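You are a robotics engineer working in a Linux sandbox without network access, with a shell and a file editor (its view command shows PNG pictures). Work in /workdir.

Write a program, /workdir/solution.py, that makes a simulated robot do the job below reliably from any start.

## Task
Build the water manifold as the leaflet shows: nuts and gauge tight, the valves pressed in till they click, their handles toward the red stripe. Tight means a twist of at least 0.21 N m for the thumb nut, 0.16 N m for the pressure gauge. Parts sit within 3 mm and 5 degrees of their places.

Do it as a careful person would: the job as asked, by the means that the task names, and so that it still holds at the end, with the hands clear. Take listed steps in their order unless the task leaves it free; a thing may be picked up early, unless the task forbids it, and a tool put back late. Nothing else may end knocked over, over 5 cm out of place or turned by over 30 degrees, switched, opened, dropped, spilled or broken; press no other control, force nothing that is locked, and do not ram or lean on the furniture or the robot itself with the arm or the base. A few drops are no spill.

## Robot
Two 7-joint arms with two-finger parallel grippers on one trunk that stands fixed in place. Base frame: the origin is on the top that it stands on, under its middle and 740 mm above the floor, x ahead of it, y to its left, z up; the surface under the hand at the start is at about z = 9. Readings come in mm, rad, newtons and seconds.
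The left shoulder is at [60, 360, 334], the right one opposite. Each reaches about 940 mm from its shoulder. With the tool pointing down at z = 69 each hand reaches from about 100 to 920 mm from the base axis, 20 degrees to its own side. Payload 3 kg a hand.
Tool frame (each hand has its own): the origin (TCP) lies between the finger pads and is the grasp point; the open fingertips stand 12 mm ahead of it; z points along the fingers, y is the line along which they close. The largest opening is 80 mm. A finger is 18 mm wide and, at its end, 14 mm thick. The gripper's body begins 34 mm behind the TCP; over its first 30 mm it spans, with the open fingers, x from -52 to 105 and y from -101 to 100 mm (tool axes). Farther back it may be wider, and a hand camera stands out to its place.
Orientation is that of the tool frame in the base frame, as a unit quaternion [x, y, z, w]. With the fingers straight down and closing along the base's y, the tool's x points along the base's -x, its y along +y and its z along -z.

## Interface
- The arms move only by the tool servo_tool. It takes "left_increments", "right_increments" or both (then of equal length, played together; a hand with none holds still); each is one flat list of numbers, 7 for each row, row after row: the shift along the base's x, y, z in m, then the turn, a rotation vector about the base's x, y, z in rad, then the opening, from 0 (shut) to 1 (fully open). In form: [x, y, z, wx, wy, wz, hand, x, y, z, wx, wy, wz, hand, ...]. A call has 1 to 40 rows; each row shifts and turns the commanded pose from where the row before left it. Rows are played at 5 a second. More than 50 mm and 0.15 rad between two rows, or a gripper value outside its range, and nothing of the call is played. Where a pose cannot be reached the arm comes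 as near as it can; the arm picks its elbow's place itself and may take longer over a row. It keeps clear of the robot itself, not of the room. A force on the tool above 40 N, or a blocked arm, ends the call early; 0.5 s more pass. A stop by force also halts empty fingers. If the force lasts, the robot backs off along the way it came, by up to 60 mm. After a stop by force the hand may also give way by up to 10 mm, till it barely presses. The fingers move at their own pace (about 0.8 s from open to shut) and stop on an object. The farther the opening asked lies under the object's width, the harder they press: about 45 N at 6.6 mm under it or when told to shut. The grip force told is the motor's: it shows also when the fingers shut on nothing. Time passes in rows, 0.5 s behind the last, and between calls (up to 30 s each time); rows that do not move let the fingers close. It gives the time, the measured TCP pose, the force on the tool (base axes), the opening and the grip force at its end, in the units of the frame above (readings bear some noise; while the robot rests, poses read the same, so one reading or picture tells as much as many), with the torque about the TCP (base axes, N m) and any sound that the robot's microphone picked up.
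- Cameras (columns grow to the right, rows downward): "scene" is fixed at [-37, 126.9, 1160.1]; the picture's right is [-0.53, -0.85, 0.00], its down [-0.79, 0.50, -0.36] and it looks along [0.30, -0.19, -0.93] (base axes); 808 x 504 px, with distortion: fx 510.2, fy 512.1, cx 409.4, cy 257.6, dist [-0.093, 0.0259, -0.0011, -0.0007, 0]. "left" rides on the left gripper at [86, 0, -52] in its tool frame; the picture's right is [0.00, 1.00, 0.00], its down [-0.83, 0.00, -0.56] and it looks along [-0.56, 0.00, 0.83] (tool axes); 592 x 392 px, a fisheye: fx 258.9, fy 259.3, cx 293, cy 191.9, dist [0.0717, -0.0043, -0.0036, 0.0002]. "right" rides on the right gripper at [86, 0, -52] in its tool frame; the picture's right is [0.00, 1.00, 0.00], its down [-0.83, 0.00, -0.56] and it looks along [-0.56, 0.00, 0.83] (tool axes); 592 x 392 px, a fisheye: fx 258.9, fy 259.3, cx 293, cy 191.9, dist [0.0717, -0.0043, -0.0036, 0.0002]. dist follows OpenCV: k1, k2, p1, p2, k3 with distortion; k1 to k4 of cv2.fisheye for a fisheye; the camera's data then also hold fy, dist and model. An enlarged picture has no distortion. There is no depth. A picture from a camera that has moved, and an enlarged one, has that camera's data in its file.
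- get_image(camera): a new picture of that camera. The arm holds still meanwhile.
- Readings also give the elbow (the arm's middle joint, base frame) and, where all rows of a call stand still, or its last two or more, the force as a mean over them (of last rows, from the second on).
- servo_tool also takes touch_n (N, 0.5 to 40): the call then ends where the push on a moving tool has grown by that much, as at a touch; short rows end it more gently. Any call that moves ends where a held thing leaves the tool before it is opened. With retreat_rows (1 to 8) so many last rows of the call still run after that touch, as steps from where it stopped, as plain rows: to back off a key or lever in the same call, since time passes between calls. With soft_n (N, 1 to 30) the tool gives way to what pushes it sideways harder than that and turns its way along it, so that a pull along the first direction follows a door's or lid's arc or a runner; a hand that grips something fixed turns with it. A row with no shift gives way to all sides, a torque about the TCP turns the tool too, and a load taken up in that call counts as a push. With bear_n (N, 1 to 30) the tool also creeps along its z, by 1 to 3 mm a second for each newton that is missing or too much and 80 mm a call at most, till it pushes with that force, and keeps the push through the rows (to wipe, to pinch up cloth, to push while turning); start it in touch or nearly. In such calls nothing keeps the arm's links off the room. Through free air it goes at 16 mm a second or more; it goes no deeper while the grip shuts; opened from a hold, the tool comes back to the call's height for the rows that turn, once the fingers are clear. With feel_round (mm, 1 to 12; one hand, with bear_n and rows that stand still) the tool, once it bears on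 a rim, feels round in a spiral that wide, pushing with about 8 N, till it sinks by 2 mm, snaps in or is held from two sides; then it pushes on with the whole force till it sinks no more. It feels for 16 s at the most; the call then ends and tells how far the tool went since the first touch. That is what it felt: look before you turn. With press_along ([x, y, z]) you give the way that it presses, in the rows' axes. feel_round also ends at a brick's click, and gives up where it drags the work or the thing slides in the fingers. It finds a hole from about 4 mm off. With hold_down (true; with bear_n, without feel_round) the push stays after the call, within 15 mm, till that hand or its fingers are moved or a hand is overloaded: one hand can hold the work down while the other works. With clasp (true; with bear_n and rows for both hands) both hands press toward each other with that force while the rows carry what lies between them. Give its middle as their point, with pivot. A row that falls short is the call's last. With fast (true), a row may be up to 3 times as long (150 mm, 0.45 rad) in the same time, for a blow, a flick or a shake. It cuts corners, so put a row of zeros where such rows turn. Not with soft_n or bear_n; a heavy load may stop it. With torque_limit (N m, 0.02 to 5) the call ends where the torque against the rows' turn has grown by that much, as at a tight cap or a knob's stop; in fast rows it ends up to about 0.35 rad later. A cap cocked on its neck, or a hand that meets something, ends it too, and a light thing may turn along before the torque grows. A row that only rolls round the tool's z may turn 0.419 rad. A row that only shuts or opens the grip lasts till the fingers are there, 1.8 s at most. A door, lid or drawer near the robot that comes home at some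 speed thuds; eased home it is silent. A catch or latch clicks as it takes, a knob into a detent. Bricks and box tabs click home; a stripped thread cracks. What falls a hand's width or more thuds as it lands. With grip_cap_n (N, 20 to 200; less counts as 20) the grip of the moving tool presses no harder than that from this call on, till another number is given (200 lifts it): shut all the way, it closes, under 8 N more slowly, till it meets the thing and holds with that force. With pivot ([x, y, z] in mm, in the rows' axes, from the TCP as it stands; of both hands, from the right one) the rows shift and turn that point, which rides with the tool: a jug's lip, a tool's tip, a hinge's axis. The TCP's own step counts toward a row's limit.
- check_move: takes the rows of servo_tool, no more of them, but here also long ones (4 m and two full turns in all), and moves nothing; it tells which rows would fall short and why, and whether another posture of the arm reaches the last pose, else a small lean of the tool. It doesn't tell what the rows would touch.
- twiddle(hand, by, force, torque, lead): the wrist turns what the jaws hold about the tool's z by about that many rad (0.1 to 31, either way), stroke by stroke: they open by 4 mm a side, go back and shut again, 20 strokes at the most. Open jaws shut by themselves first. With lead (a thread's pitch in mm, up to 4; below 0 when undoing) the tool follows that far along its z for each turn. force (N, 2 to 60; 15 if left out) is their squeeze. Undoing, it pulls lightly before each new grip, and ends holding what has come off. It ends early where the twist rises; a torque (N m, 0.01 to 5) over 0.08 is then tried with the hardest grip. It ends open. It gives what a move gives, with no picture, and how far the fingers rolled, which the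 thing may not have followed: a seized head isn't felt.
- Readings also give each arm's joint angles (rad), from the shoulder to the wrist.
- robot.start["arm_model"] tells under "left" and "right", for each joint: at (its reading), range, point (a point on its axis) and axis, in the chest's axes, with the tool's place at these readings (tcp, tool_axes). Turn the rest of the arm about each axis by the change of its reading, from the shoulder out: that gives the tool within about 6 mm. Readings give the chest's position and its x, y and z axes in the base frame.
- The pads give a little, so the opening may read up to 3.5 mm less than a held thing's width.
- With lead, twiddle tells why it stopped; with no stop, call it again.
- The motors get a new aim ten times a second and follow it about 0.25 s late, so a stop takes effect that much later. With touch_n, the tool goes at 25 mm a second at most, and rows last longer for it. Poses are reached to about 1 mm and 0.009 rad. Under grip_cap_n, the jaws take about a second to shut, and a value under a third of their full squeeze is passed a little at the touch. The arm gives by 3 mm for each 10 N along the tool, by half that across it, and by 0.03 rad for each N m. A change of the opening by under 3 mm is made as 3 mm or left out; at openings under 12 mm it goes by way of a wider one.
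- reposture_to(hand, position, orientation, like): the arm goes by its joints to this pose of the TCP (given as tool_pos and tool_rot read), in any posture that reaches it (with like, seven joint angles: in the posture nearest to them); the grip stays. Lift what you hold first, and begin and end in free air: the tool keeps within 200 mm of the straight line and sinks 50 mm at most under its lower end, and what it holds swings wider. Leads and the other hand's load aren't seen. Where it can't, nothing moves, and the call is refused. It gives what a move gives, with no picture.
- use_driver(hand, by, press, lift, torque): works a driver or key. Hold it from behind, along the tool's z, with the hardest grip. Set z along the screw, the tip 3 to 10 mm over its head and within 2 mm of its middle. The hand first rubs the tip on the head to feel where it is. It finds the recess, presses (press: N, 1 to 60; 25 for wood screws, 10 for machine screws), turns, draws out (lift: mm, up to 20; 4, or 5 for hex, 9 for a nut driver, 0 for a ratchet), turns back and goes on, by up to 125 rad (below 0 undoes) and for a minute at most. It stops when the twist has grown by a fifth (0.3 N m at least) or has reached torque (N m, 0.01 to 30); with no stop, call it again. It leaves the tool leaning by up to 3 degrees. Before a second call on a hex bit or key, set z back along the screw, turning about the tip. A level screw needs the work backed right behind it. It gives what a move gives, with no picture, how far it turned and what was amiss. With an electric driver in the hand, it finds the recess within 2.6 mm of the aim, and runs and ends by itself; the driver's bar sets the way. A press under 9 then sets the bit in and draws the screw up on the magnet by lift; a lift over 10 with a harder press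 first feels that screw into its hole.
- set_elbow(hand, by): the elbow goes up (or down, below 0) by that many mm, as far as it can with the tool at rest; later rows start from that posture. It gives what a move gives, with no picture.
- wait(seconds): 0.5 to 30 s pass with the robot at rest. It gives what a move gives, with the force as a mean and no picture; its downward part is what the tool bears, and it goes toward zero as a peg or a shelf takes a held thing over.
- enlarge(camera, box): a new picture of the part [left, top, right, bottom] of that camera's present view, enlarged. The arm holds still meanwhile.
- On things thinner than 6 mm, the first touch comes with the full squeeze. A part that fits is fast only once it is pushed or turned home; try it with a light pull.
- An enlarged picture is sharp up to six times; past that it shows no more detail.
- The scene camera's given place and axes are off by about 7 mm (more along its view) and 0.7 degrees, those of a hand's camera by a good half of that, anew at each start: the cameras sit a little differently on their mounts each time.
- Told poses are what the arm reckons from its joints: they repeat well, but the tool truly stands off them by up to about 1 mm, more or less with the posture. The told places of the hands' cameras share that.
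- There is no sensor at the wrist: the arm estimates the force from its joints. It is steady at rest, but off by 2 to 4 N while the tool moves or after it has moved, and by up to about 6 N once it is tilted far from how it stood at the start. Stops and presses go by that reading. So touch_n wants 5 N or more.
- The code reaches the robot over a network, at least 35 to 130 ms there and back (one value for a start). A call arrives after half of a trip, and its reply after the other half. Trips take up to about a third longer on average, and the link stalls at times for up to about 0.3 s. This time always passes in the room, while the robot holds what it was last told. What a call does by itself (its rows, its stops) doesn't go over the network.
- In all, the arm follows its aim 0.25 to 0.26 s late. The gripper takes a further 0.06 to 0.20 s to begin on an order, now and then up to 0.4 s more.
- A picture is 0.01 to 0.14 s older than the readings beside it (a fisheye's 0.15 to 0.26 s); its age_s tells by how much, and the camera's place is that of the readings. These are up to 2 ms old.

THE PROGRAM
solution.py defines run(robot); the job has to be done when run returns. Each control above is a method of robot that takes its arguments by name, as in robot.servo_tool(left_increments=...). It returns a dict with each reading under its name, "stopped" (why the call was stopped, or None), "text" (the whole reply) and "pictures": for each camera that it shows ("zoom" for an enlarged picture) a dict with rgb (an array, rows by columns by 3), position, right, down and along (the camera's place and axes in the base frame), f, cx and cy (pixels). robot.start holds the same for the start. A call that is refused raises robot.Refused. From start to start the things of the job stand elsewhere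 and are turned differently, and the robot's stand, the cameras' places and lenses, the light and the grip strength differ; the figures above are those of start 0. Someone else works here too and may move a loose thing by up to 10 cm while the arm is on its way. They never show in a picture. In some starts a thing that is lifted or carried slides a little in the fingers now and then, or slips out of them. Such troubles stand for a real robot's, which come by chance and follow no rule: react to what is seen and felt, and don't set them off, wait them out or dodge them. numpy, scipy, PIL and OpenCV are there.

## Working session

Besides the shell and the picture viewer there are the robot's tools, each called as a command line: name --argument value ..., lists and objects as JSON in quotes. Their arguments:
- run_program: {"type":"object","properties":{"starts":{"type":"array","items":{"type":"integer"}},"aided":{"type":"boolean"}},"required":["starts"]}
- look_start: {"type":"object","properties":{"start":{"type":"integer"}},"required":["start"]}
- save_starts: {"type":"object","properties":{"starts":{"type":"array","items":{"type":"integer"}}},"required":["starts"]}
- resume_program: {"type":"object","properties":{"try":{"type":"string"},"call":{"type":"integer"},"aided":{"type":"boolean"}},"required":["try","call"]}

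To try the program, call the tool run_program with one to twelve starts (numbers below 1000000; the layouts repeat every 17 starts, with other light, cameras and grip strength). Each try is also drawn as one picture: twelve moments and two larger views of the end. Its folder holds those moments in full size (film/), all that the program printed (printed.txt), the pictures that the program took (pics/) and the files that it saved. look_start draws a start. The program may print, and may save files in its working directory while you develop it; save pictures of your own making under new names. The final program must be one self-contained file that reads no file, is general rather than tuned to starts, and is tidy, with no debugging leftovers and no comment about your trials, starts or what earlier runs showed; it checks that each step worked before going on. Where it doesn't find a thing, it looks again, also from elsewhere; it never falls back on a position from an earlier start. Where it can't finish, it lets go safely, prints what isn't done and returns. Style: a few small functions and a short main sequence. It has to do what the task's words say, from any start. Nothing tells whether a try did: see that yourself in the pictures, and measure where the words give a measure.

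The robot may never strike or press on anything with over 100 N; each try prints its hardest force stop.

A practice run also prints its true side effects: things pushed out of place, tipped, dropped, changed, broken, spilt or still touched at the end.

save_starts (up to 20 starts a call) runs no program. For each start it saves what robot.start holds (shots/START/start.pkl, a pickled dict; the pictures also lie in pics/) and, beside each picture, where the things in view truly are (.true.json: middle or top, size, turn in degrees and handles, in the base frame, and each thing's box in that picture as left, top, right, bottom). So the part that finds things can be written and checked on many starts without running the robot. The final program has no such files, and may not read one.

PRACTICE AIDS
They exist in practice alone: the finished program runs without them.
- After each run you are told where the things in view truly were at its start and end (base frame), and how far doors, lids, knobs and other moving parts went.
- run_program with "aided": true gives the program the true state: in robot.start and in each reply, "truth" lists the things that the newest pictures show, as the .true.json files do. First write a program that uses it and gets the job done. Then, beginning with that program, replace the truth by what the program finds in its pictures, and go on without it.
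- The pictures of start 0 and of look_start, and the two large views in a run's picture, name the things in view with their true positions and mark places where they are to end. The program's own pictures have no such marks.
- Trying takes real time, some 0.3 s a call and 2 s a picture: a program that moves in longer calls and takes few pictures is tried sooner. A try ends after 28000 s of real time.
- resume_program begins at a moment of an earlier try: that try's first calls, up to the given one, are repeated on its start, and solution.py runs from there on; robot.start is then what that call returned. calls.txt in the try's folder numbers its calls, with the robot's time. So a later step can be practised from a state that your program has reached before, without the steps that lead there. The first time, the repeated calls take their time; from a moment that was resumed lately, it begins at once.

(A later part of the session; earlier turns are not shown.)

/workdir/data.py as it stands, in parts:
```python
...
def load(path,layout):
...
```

View /workdir/ends040.png

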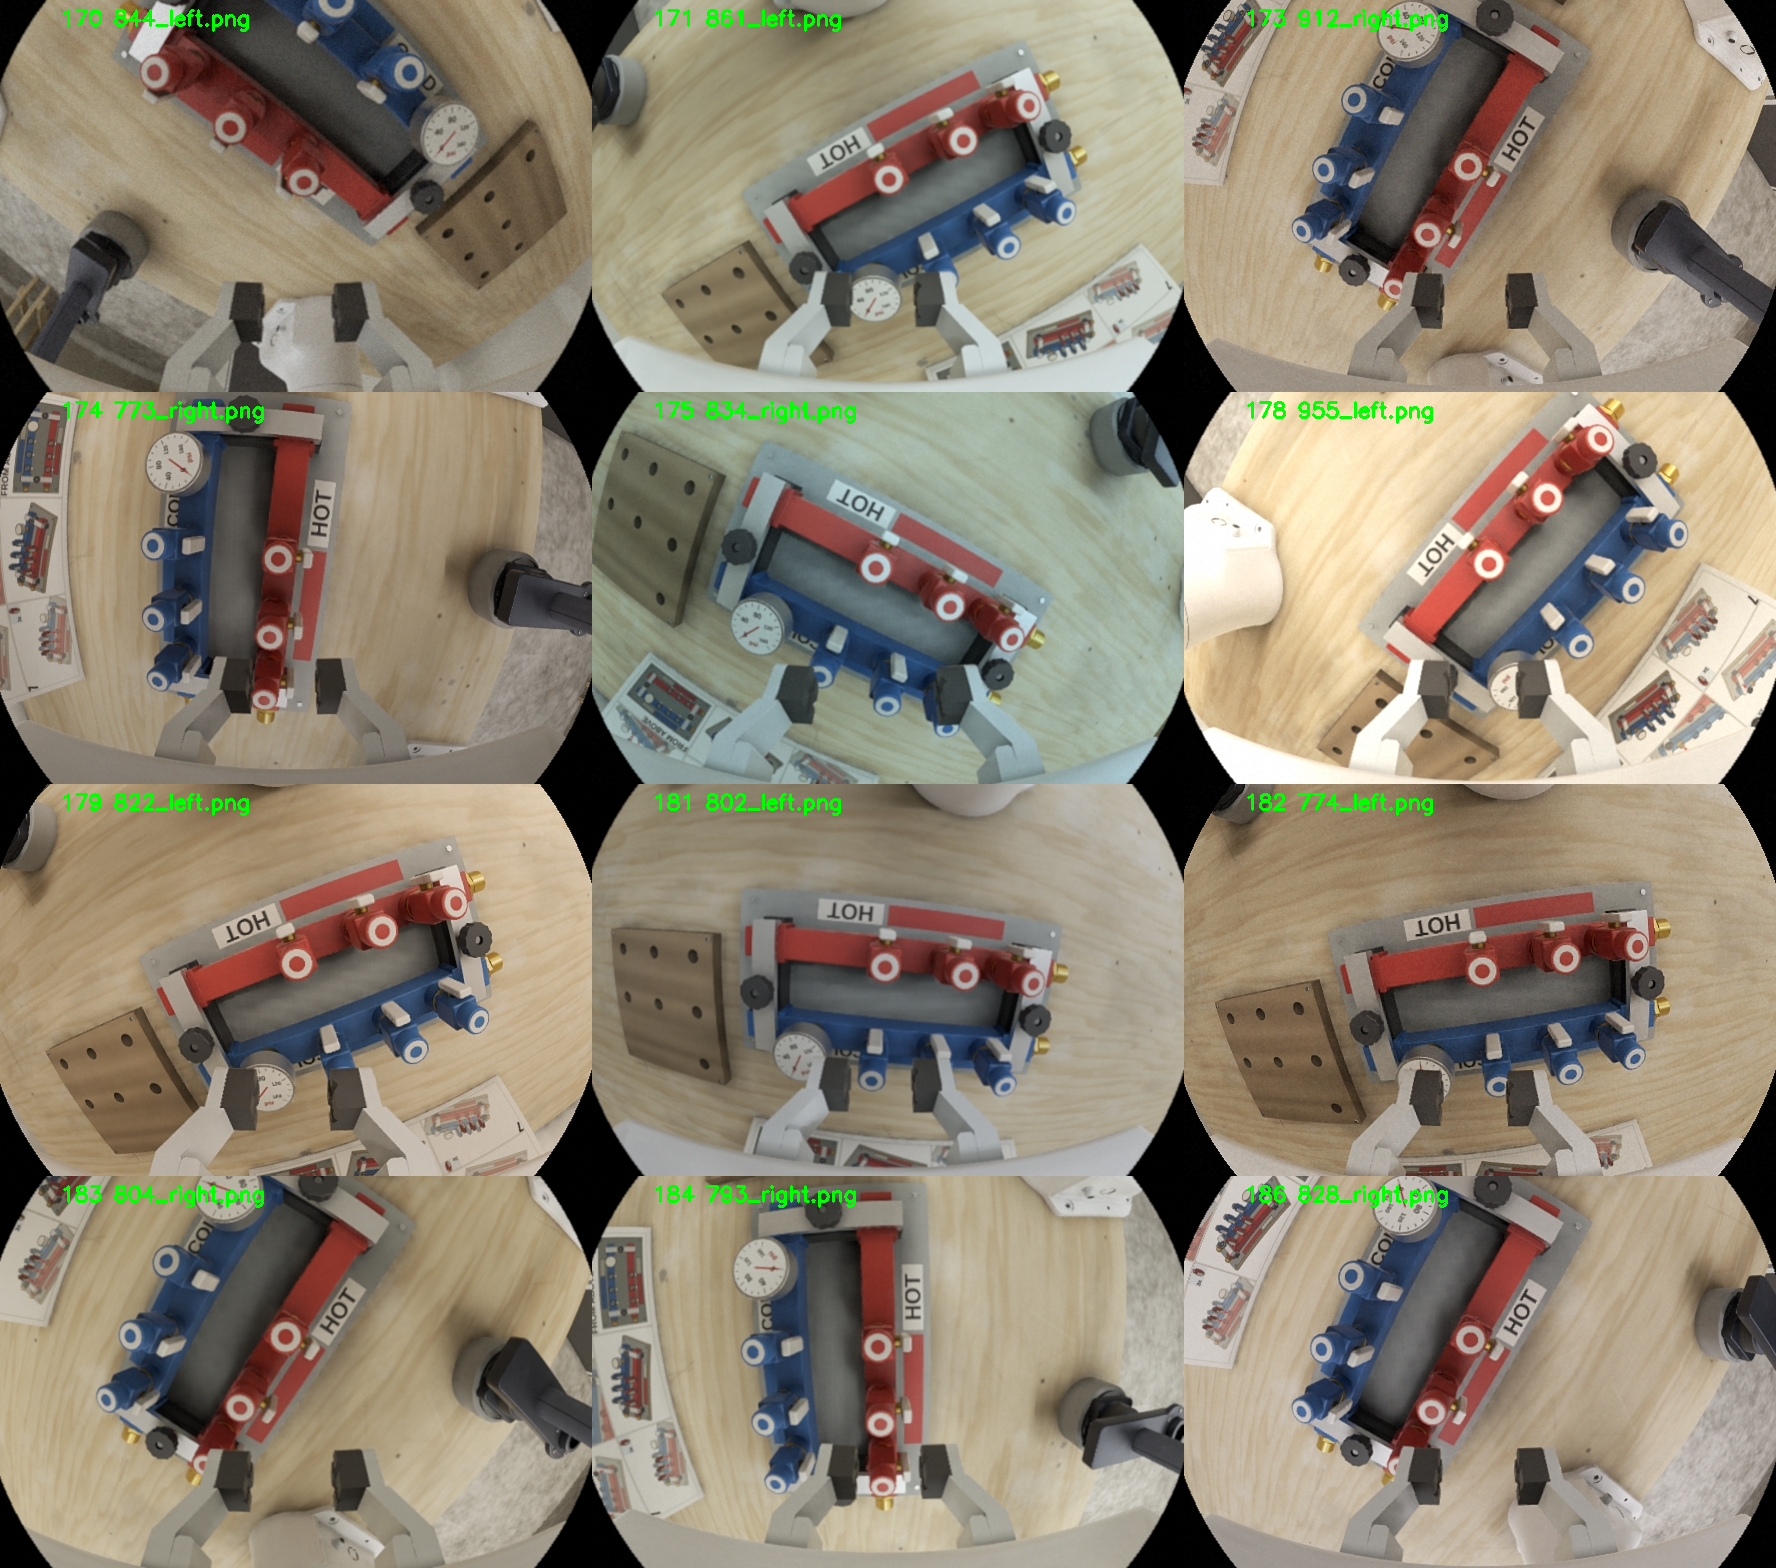

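run_program --starts '[172,176,177,180,185]'

```text
start 172: the program ran to its end; ended at 1840 s after 726 calls; force stops 0; side effects: none; picture: runs/041_start172/film.png
truly, at the start (base frame, mm): hot water manifold middle [295.0, 292.0, 23.0], turned -179.0 degrees; cold water manifold middle [308.0, 216.0, 23.0], turned -1.0 degrees; clamp strap middle [332.0, 498.0, 9.0], turned 84.0 degrees; clamp strap middle [585.0, 356.0, 9.0], turned -110.0 degrees; hot outlet valve middle [501.0, -257.0, 12.0], turned -30.0 degrees; hot outlet valve middle [459.0, -166.0, 18.0], turned -101.0 degrees; hot outlet valve middle [506.0, -401.0, 12.0], turned -104.0 degrees; cold outlet valve middle [518.0, -563.0, 12.0], turned -132.0 degrees; cold outlet valve middle [405.0, -543.0, 12.0], turned -57.0 degrees; cold outlet valve middle [521.0, -328.0, 12.0], turned -26.0 degrees; thumb nut middle [397.0, -331.0, 30.0], turned -98.0 degrees; thumb nut middle [403.0, -397.0, 30.0], turned -78.0 degrees; pressure gauge middle [224.0, -322.0, 21.0], turned -35.0 degrees; manifold leaflet middle [658.0, -52.0, 133.0], turned -88.0 degrees
truly, at the end (base frame, mm): hot water manifold middle [245.0, -27.0, 49.0], turned -90.0 degrees; cold water manifold middle [335.0, -28.0, 49.0], turned -90.0 degrees; clamp strap middle [290.0, 94.0, 55.0], turned 90.0 degrees; clamp strap middle [290.0, -175.0, 55.0], turned 90.0 degrees; hot outlet valve middle [239.0, 52.0, 91.0], turned -90.0 degrees; hot outlet valve middle [239.0, -60.0, 91.0], turned -90.0 degrees; hot outlet valve middle [239.0, -4.0, 91.0], turned -90.0 degrees; cold outlet valve middle [330.0, -61.0, 91.0], turned -90.0 degrees; cold outlet valve middle [329.0, 51.0, 90.0], turned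 -90.0 degrees; cold outlet valve middle [329.0, -5.0, 90.0], turned -90.0 degrees; thumb nut middle [290.0, -175.0, 73.0], turned -152.0 degrees; thumb nut middle [290.0, 95.0, 73.0], turned 36.0 degrees; pressure gauge middle [335.0, -124.0, 85.0], turned 6.0 degrees
Trouble: the red valve has slid in the fingers
The manifold is built.

start 176: the program ran to its end; ended at 1693 s after 714 calls; force stops 1, the hardest at 40 N; side effects: none; picture: runs/041_start176/film.png
truly, at the start (base frame, mm): hot water manifold middle [424.0, 422.0, 23.0], turned 3.0 degrees; cold water manifold middle [394.0, 351.0, 23.0], turned 3.0 degrees; clamp strap middle [328.0, 629.0, 9.0], turned 142.0 degrees; clamp strap middle [685.0, 505.0, 9.0], turned 74.0 degrees; hot outlet valve middle [469.0, -38.0, 12.0], turned -106.0 degrees; hot outlet valve middle [605.0, -248.0, 12.0], turned -144.0 degrees; hot outlet valve middle [225.0, -233.0, 12.0], turned 64.0 degrees; cold outlet valve middle [197.0, 101.0, 12.0], turned 61.0 degrees; cold outlet valve middle [549.0, -24.0, 12.0], turned -52.0 degrees; cold outlet valve middle [537.0, 111.0, 12.0], turned -63.0 degrees; thumb nut middle [462.0, -215.0, 30.0], turned -106.0 degrees; thumb nut middle [464.0, -294.0, 30.0], turned -103.0 degrees; pressure gauge middle [517.0, -371.0, 21.0], turned 69.0 degrees; manifold leaflet middle [708.0, 105.0, 133.0], turned -90.0 degrees
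truly, at the end (base frame, mm): hot water manifold middle [294.0, 123.0, 49.0], turned -90.0 degrees; cold water manifold middle [385.0, 123.0, 49.0], turned -90.0 degrees; clamp strap middle [340.0, 245.0, 55.0], turned 90.0 degrees; clamp strap middle [340.0, -24.0, 55.0], turned -90.0 degrees; hot outlet valve middle [289.0, 90.0, 91.0], turned -90.0 degrees; hot outlet valve middle [289.0, 145.0, 91.0], turned -89.0 degrees; hot outlet valve middle [289.0, 202.0, 91.0], turned -91.0 degrees; cold outlet valve middle [379.0, 90.0, 91.0], turned -90.0 degrees; cold outlet valve middle [379.0, 146.0, 90.0], turned -90.0 degrees; cold outlet valve middle [379.0, 202.0, 90.0], turned -90.0 degrees; thumb nut middle [340.0, -25.0, 73.0], turned -142.0 degrees; thumb nut middle [340.0, 245.0, 73.0], turned -81.0 degrees; pressure gauge middle [385.0, 27.0, 85.0], turned -180.0 degrees
Trouble: the gauge seems to have been moved
The manifold is built.

start 177: the program ran to its end; ended at 1578 s after 675 calls; force stops 6, the hardest at 91 N; side effects: none; picture: runs/041_start177/film.png
truly, at the start (base frame, mm): hot water manifold middle [382.0, 345.0, 23.0], turned 0.0 degrees; cold water manifold middle [409.0, 262.0, 23.0], turned -4.0 degrees; clamp strap middle [126.0, 499.0, 9.0], turned 89.0 degrees; clamp strap middle [421.0, 490.0, 9.0], turned 153.0 degrees; hot outlet valve middle [675.0, -268.0, 12.0], turned 52.0 degrees; hot outlet valve middle [512.0, -57.0, 12.0], turned -122.0 degrees; hot outlet valve middle [108.0, -65.0, 12.0], turned -52.0 degrees; cold outlet valve middle [223.0, -291.0, 12.0], turned -170.0 degrees; cold outlet valve middle [347.0, -527.0, 12.0], turned 83.0 degrees; cold outlet valve middle [535.0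, -182.0, 12.0], turned -18.0 degrees; thumb nut middle [408.0, -380.0, 30.0], turned -120.0 degrees; thumb nut middle [473.0, -334.0, 30.0], turned -84.0 degrees; pressure gauge middle [225.0, -52.0, 21.0], turned -162.0 degrees; manifold leaflet middle [713.0, 10.0, 133.0], turned -91.0 degrees
truly, at the end (base frame, mm): hot water manifold middle [295.0, 23.0, 49.0], turned -90.0 degrees; cold water manifold middle [385.0, 23.0, 49.0], turned -90.0 degrees; clamp strap middle [340.0, -125.0, 56.0], turned 90.0 degrees; clamp strap middle [340.0, 144.0, 55.0], turned 91.0 degrees; hot outlet valve middle [675.0, -268.0, 12.0], turned 52.0 degrees; hot outlet valve middle [512.0, -57.0, 12.0], turned -122.0 degrees; hot outlet valve middle [108.0, -65.0, 12.0], turned -52.0 degrees; cold outlet valve middle [223.0, -291.0, 12.0], turned -170.0 degrees; cold outlet valve middle [347.0, -527.0, 12.0], turned 83.0 degrees; cold outlet valve middle [535.0, -182.0, 12.0], turned -18.0 degrees; thumb nut middle [644.0, -206.0, 12.0], turned 33.0 degrees; thumb nut middle [340.0, 145.0, 73.0], turned -55.0 degrees; pressure gauge middle [225.0, -52.0, 21.0], turned -162.0 degrees
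Trouble: the nut has slipped out
Trouble: the nut lay in a tight spot
Trouble: no nut is to be seen
Trouble: the nut lay in a tight spot
Trouble: the nut lay in a tight spot
Trouble: no nut is to be seen
Trouble: no way was found
Trouble: no nut is to be seen
Trouble: the nut lay in a tight spot
Trouble: the nut lay in a tight spot
Trouble: the nut lay in a tight spot
Trouble: the nut lay in a tight spot
Trouble: no way was found
Trouble: the nut lay in a tight spot
Trouble: the nut lay in a tight spot
Not done: nut, gauge, blue valve, blue valve, blue valve, red valve, red valve, red valve

start 180: the program ran to its end; ended at 1790 s after 750 calls; force stops 0; side effects: none; picture: runs/041_start180/film.png
truly, at the start (base frame, mm): hot water manifold middle [439.0, 570.0, 23.0], turned 2.0 degrees; cold water manifold middle [377.0, 449.0, 23.0], turned -14.0 degrees; clamp strap middle [479.0, 692.0, 9.0], turned 112.0 degrees; clamp strap middle [132.0, 692.0, 9.0], turned 84.0 degrees; hot outlet valve middle [163.0, 37.0, 12.0], turned -37.0 degrees; hot outlet valve middle [158.0, -88.0, 12.0], turned 49.0 degrees; hot outlet valve middle [208.0, -274.0, 12.0], turned -72.0 degrees; cold outlet valve middle [512.0, 37.0, 12.0], turned 49.0 degrees; cold outlet valve middle [651.0, -123.0, 12.0], turned -66.0 degrees; cold outlet valve middle [251.0, -91.0, 12.0], turned 61.0 degrees; thumb nut middle [462.0, -149.0, 30.0], turned -89.0 degrees; thumb nut middle [413.0, -196.0, 30.0], turned -84.0 degrees; pressure gauge middle [525.0, -263.0, 21.0], turned 18.0 degrees; manifold leaflet middle [682.0, 236.0, 133.0], turned -94.0 degrees
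truly, at the end (base frame, mm): hot water manifold middle [295.0, 223.0, 49.0], turned -90.0 degrees; cold water manifold middle [385.0, 223.0, 49.0], turned -90.0 degrees; clamp strap middle [341.0, 345.0, 55.0], turned 90.0 degrees; clamp strap middle [340.0, 75.0, 55.0], turned 90.0 degrees; hot outlet valve middle [289.0, 246.0, 91.0], turned -90.0 degrees; hot outlet valve middle [289.0, 191.0, 91.0], turned -90.0 degrees; hot outlet valve middle [289.0, 302.0, 91.0], turned -90.0 degrees; cold outlet valve middle [380.0, 302.0, 91.0], turned -90.0 degrees; cold outlet valve middle [380.0, 190.0, 91.0], turned -90.0 degrees; cold outlet valve middle [380.0, 246.0, 91.0], turned -91.0 degrees; thumb nut middle [340.0, 75.0, 73.0], turned -149.0 degrees; thumb nut middle [340.0, 345.0, 73.0], turned -74.0 degrees; pressure gauge middle [385.0, 127.0, 85.0], turned 2.0 degrees
Trouble: the strap seems to have been moved
Trouble: the gauge seems to have been moved
The manifold is built.

start 185: the program ran to its end; ended at 1744 s after 743 calls; force stops 0; side effects: none; picture: runs/041_start185/film.png
truly, at the start (base frame, mm): hot water manifold middle [307.0, 276.0, 23.0], turned 9.0 degrees; cold water manifold middle [341.0, 161.0, 23.0], turned -1.0 degrees; clamp strap middle [390.0, 413.0, 9.0], turned -134.0 degrees; clamp strap middle [633.0, 314.0, 9.0], turned 15.0 degrees; hot outlet valve middle [508.0, -149.0, 12.0], turned -63.0 degrees; hot outlet valve middle [442.0, -291.0, 34.0], turned 111.0 degrees; hot outlet valve middle [472.0, -635.0, 12.0], turned 50.0 degrees; cold outlet valve middle [583.0, -383.0, 12.0], turned 40.0 degrees; cold outlet valve middle [167.0, -574.0, 12.0], turned 147.0 degrees; cold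 outlet valve middle [351.0, -595.0, 12.0], turned -30.0 degrees; thumb nut middle [455.0, -437.0, 30.0], turned -100.0 degrees; thumb nut middle [373.0, -491.0, 30.0], turned -82.0 degrees; pressure gauge middle [340.0, -296.0, 21.0], turned -54.0 degrees; manifold leaflet middle [687.0, -71.0, 133.0], turned -94.0 degrees
truly, at the end (base frame, mm): hot water manifold middle [295.0, -77.0, 49.0], turned -90.0 degrees; cold water manifold middle [386.0, -77.0, 49.0], turned -90.0 degrees; clamp strap middle [340.0, 45.0, 55.0], turned -90.0 degrees; clamp strap middle [340.0, -224.0, 55.0], turned -90.0 degrees; hot outlet valve middle [290.0, -54.0, 91.0], turned -90.0 degrees; hot outlet valve middle [290.0, -110.0, 91.0], turned -90.0 degrees; hot outlet valve middle [290.0, 2.0, 91.0], turned -90.0 degrees; cold outlet valve middle [380.0, -54.0, 90.0], turned -90.0 degrees; cold outlet valve middle [380.0, -110.0, 90.0], turned -90.0 degrees; cold outlet valve middle [380.0, 2.0, 91.0], turned -90.0 degrees; thumb nut middle [340.0, 45.0, 73.0], turned -74.0 degrees; thumb nut middle [340.0, -225.0, 73.0], turned 164.0 degrees; pressure gauge middle [386.0, -173.0, 85.0], turned -45.0 degrees; manifold leaflet middle [687.0, -71.0, 133.0], turned -94.0 degrees
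Trouble: the blue valve was not where the fingers went
Trouble: the blue valve was not where the fingers went
Trouble: the blue valve was not where the fingers went
The manifold is built.
```

```bash
cd /workdir; cat runs/041_start177/printed.txt | head -5; awk '{printf "%s:%s:%s ", $1,$2,substr($4,1,4)}' runs/041_start177/calls.txt | cut -c3600-9000; ls runs/041_start177/pics | grep png | tail -140 | tr '\n' ' '
```

```text
Trouble: the nut has slipped out
Trouble: the nut lay in a tight spot
Trouble: no nut is to be seen
Trouble: the nut lay in a tight spot
Trouble: the nut lay in a tight spot
0:serv 253:450.6:serv 254:451.6:wait 255:451.7:get_ 256:454.4:repo 257:456.8:repo 258:458.8:repo 259:459.8:wait 260:459.8:get_ 261:462.3:serv 262:463.4:wait 263:463.4:get_ 264:464.6:serv 265:466.7:serv 266:471.6:serv 267:474.3:serv 268:475.2:serv 269:476.5:serv 270:477.3:serv 271:541.0:twid 272:605.0:twid 273:648.4:twid 274:649.8:serv 275:651.3:serv 276:653.9:serv 277:655.2:serv 278:658.4:serv 279:659.4:wait 280:659.5:get_ 281:662.8:repo 282:664.4:repo 283:665.5:wait 284:665.5:get_ 285:668.2:repo 286:669.3:wait 287:669.3:get_ 288:672.7:repo 289:675.4:repo 290:676.5:wait 291:676.5:get_ 292:681.9:serv 293:685.0:repo 294:690.4:repo 295:692.1:repo 296:692.2:chec 297:693.2:wait 298:693.3:enla 299:695.7:serv 300:697.0:serv 301:698.6:serv 302:699.9:serv 303:702.5:serv 304:703.6:wait 305:703.6:get_ 306:707.1:repo 307:709.4:repo 308:710.5:serv 309:713.5:serv 310:715.2:serv 311:717.7:repo 312:718.8:wait 313:718.8:get_ 314:721.2:repo 315:723.8:repo 316:724.8:wait 317:724.9:get_ 318:732.7:repo 319:733.7:wait 320:733.8:get_ 321:736.6:repo 322:739.4:repo 323:740.5:wait 324:740.5:get_ 325:742.8:repo 326:744.1:repo 327:745.1:wait 328:745.2:get_ 329:747.9:repo 330:748.9:wait 331:749.0:get_ 332:751.1:repo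 333:752.8:repo 334:753.8:wait 335:753.9:get_ 336:755.8:repo 337:756.9:wait 338:756.9:get_ 339:759.2:repo 340:760.2:wait 341:760.3:get_ 342:763.2:repo 343:764.3:wait 344:764.3:get_ 345:779.7:repo 346:780.8:wait 347:780.8:get_ 348:782.6:repo 349:784.6:repo 350:785.6:wait 351:785.7:get_ 352:790.2:repo 353:791.9:repo 354:793.0:wait 355:793.0:get_ 356:795.8:repo 357:797.7:repo 358:798.7:wait 359:798.8:get_ 360:809.4:serv 361:811.4:repo 362:814.5:repo 363:814.5:chec 364:819.8:serv 365:820.9:serv 366:823.0:serv 367:825.2:repo 368:828.0:repo 369:829.0:wait 370:829.0:get_ 371:831.5:repo 372:833.5:repo 373:834.6:wait 374:834.6:get_ 375:843.3:repo 376:845.0:repo 377:847.1:repo 378:848.1:wait 379:848.2:get_ 380:850.6:repo 381:851.6:wait 382:851.7:get_ 383:859.9:repo 384:860.9:wait 385:861.0:get_ 386:864.1:repo 387:867.6:repo 388:870.2:repo 389:871.2:wait 390:871.2:get_ 391:879.3:repo 392:881.0:repo 393:884.0:repo 394:885.0:wait 395:885.0:get_ 396:888.2:repo 397:890.6:repo 398:893.2:repo 399:894.2:wait 400:894.3:get_ 401:909.8:serv 402:912.5:repo 403:914.5:repo 404:914.6:chec 405:920.8:serv 406:927.4:serv 407:929.5:serv 408:931.5:repo 409:932.5:wait 410:932.5:get_ 411:935.5:repo 412:937.8:repo 413:938.8:wait 414:938.9:get_ 415:946.9:repo 416:947.9:wait 417:948.0:get_ 418:950.2:repo 419:952.9:repo 420:953.9:wait 421:954.0:get_ 422:963.7:serv 423:965.7:repo 424:967.5:repo 425:967.5:chec 426:972.8:serv 427:975.4:serv 428:977.5:serv 429:979.7:repo 430:981.9:repo 431:982.9:wait 432:982.9:get_ 433:985.4:repo 434:987.5:repo 435:988.5:wait 436:988.5:get_ 437:996.7:repo 438:998.5:repo 439:999.6:wait 440:999.6:get_ 441:1001.8:repo 442:1003.7:repo 443:1004.8:wait 444:1004.8:get_ 445:1013.6:repo 446:1015.6:repo 447:1016.6:wait 448:1016.7:get_ 449:1018.9:repo 450:1021.6:repo 451:1022.7:wait 452:1022.7:get_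 453:1031.8:repo 454:1032.9:wait 455:1032.9:get_ 456:1035.3:repo 457:1037.6:repo 458:1038.6:wait 459:1038.7:get_ 460:1048.0:repo 461:1049.7:repo 462:1050.8:wait 463:1050.8:get_ 464:1053.9:repo 465:1056.3:repo 466:1057.3:wait 467:1057.4:get_ 468:1069.4:repo 469:1072.5:repo 470:1073.5:wait 471:1073.5:get_ 472:1076.8:repo 473:1079.9:repo 474:1081.0:wait 475:1081.0:get_ 476:1089.0:repo 477:1090.0:wait 478:1090.1:get_ 479:1092.1:repo 480:1094.2:repo 481:1095.3:wait 482:1095.3:get_ 483:1106.5:repo 484:1107.5:wait 485:1107.5:get_ 486:1110.0:repo 487:1112.5:repo 488:1113.6:wait 489:1113.6:get_ 490:1127.8:repo 491:1128.9:wait 492:1128.9:get_ 493:1131.9:repo 494:1133.9:repo 495:1135.0:wait 496:1135.0:get_ 497:1143.3:repo 498:1145.8:repo 499:1146.8:wait 500:1146.8:get_ 501:1149.6:repo 502:1151.5:repo 503:1152.6:wait 504:1152.6:get_ 505:1166.0:serv 506:1168.4:repo 507:1168.5:chec 508:1173.6:serv 509:1178.1:serv 510:1180.3:serv 511:1183.0:repo 512:1185.8:repo 513:1186.8:wait 514:1186.9:get_ 515:1190.0:repo 516:1192.7:repo 517:1193.8:wait 518:1193.8:get_ 519:1203.3:repo 520:1205.4:repo 521:1207.7:repo 522:1208.8:wait 523:1208.8:get_ 524:1211.4:repo 525:1213.6:repo 526:1215.9:repo 527:1217.0:wait 528:1217.0:get_ 529:1232.2:serv 530:1235.2:repo 531:1238.1:repo 532:1238.1:chec 533:1244.1:serv 534:1250.6:serv 535:1252.8:serv 536:1254.5:repo 537:1255.5:wait 538:1255.6:get_ 539:1258.6:repo 540:1261.0:repo 541:1262.0:wait 542:1262.0:get_ 543:1270.4:repo 544:1272.3:repo 545:1275.3:repo 546:1276.3:wait 547:1276.4:get_ 548:1279.0:repo 549:1281.2:repo 550:1284.4:repo 551:1285.5:wait 552:1285.5:get_ 553:1304.1:serv 554:1308.8:repo 555:1308.8:chec 556:1314.8:serv 557:1321.3:serv 558:1323.5:serv 559:1325.1:repo 560:1326.5:repo 561:1327.5:wait 562:1327.6:get_ 563:1329.7:repo 564:1331.7:repo 565:1332.7:wait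 566:1332.8:get_ 567:1339.8:repo 568:1340.8:wait 569:1340.8:get_ 570:1343.0:repo 571:1344.9:repo 572:1346.0:wait 573:1346.0:get_ 574:1356.4:serv 575:1358.4:repo 576:1361.5:repo 577:1361.5:chec 578:1367.0:serv 579:1368.0:serv 580:1370.1:serv 581:1371.6:repo 582:1372.6:wait 583:1372.7:get_ 584:1374.7:repo 585:1376.7:repo 586:1377.8:wait 587:1377.8:get_ 588:1385.8:repo 589:1386.9:wait 590:1386.9:get_ 591:1390.0:repo 592:1391.9:repo 593:1393.0:wait 594:1393.0:get_ 595:1401.3:repo 596:1403.9:repo 597:1405.0:wait 598:1405.0:get_ 599:1407.2:repo 600:1409.0:repo 601:1410.1:wai
038_zoom.png 041_zoom.png 045_right.png 048_right.png 052_right.png 055_right.png 060_left.png 065_left.png 068_left.png 072_left.png 076_left.png 081_right.png 087_zoom.png 096_right.png 100_right.png 104_right.png 111_right.png 115_left.png 119_left.png 123_right.png 130_zoom.png 138_left.png 144_left.png 147_left.png 154_left.png 158_right.png 162_left.png 165_left.png 171_zoom.png 178_left.png 183_left.png 186_left.png 193_left.png 197_right.png 200_left.png 204_left.png 209_zoom.png 217_left.png 225_zoom.png 227_left.png 234_right.png 241_zoom.png 243_right.png 250_left.png 255_left.png 258_left.png 264_left.png 269_right.png 272_right.png 276_left.png 283_zoom.png 290_right.png 296_right.png 299_right.png 319_right.png 323_left.png 326_right.png 330_left.png 338_zoom.png 345_right.png 353_right.png 358_left.png 361_right.png 365_right.png 369_right.png 372_right.png 376_left.png 379_left.png 383_left.png 386_left.png 389_left.png 393_right.png 397_left.png 401_right.png 413_right.png 417_left.png 422_right.png 425_right.png 429_right.png 434_left.png 439_right.png 444_left.png 455_right.png 459_left.png 462_left.png 466_right.png 478_right.png 482_left.png 486_right.png 490_left.png 495_right.png 499_left.png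 502_left.png 506_right.png 510_left.png 514_right.png 519_left.png 523_right.png 526_right.png 530_left.png 533_left.png 537_right.png 541_right.png 545_left.png 549_right.png 553_left.png 563_right.png 568_left.png 573_right.png 578_left.png 589_right.png 593_left.png 598_right.png 603_left.png 614_left.png 618_right.png 621_right.png 625_left.png 635_right.png 639_left.png 642_left.png 647_right.png 651_left.png 655_right.png 667_left.png 671_right.png 676_left.png 680_right.png 683_right.png 686_right.png 689_right.png 692_right.png 696_right.png 699_right.png 703_left.png 706_left.png 710_left.png 714_right.png 717_right.png 722_left.png 
```

View /workdir/runs/041_start177/film.png

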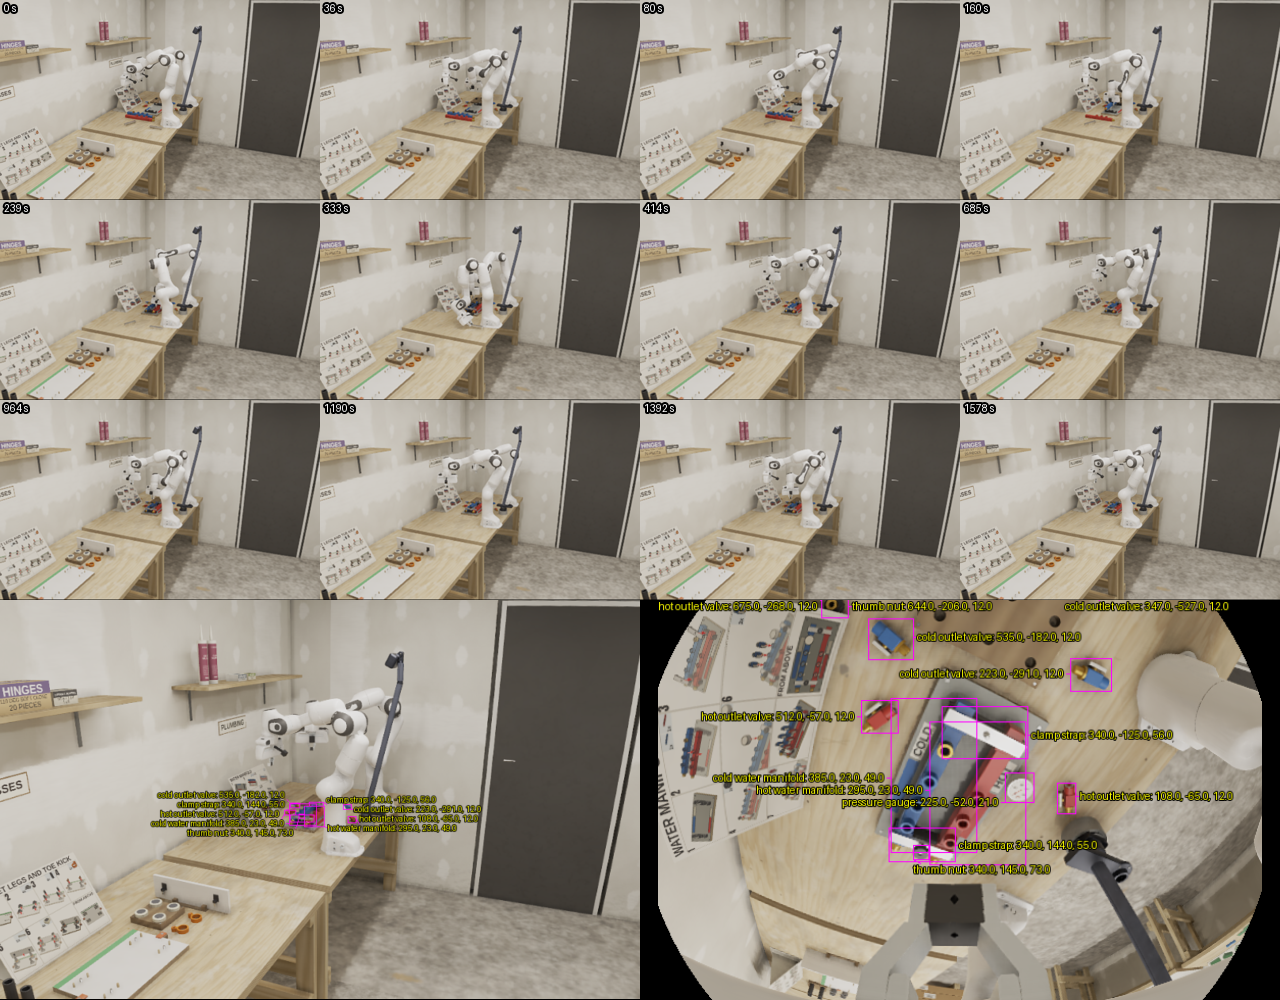

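```bash
cd /workdir && python3 - <<'E'
import glob,cv2,numpy as np,json
d='runs/041_start177/pics/'
ims=[]
for n in ['397_left','401_right','413_right','417_left','444_left','455_right','466_right','478_right','553_left','578_left','603_left','625_left']:
    im=cv2.imread(d+n+'.png'); j=json.load(open(d+n+'.json')); print(n,np.round(j['position']),np.round(j['along'],2))
    cv2.putText(im,n,(60,25),0,.7,(0,255,0),2); ims.append(im)
cv2.imwrite('m177.png',np.vstack([np.hstack(ims[k:k+3]) for k in range(0,12,3)]))
E
```

```text
397_left [346. 122. 247.] [ 0.08 -0.2  -0.98]
401_right [330. -29. 203.] [ 0.12  0.68 -0.72]
413_right [341.  -8. 248.] [-0.01  0.22 -0.98]
417_left [428. 112. 204.] [-0.46 -0.51 -0.72]
444_left [445. 166. 203.] [-0.61 -0.32 -0.72]
455_right [344.   6. 273.] [-0.08  0.2  -0.98]
466_right [325. -23. 202.] [ 0.17  0.67 -0.72]
478_right [340. -12. 247.] [-0.    0.22 -0.98]
553_left [327.  48. 209.] [-0.05 -0.69 -0.72]
578_left [444. 177. 203.] [-0.61 -0.33 -0.72]
603_left [439. 191. 203.] [-0.57 -0.4  -0.72]
625_left [317.  43. 203.] [ 0.2  -0.66 -0.72]
```

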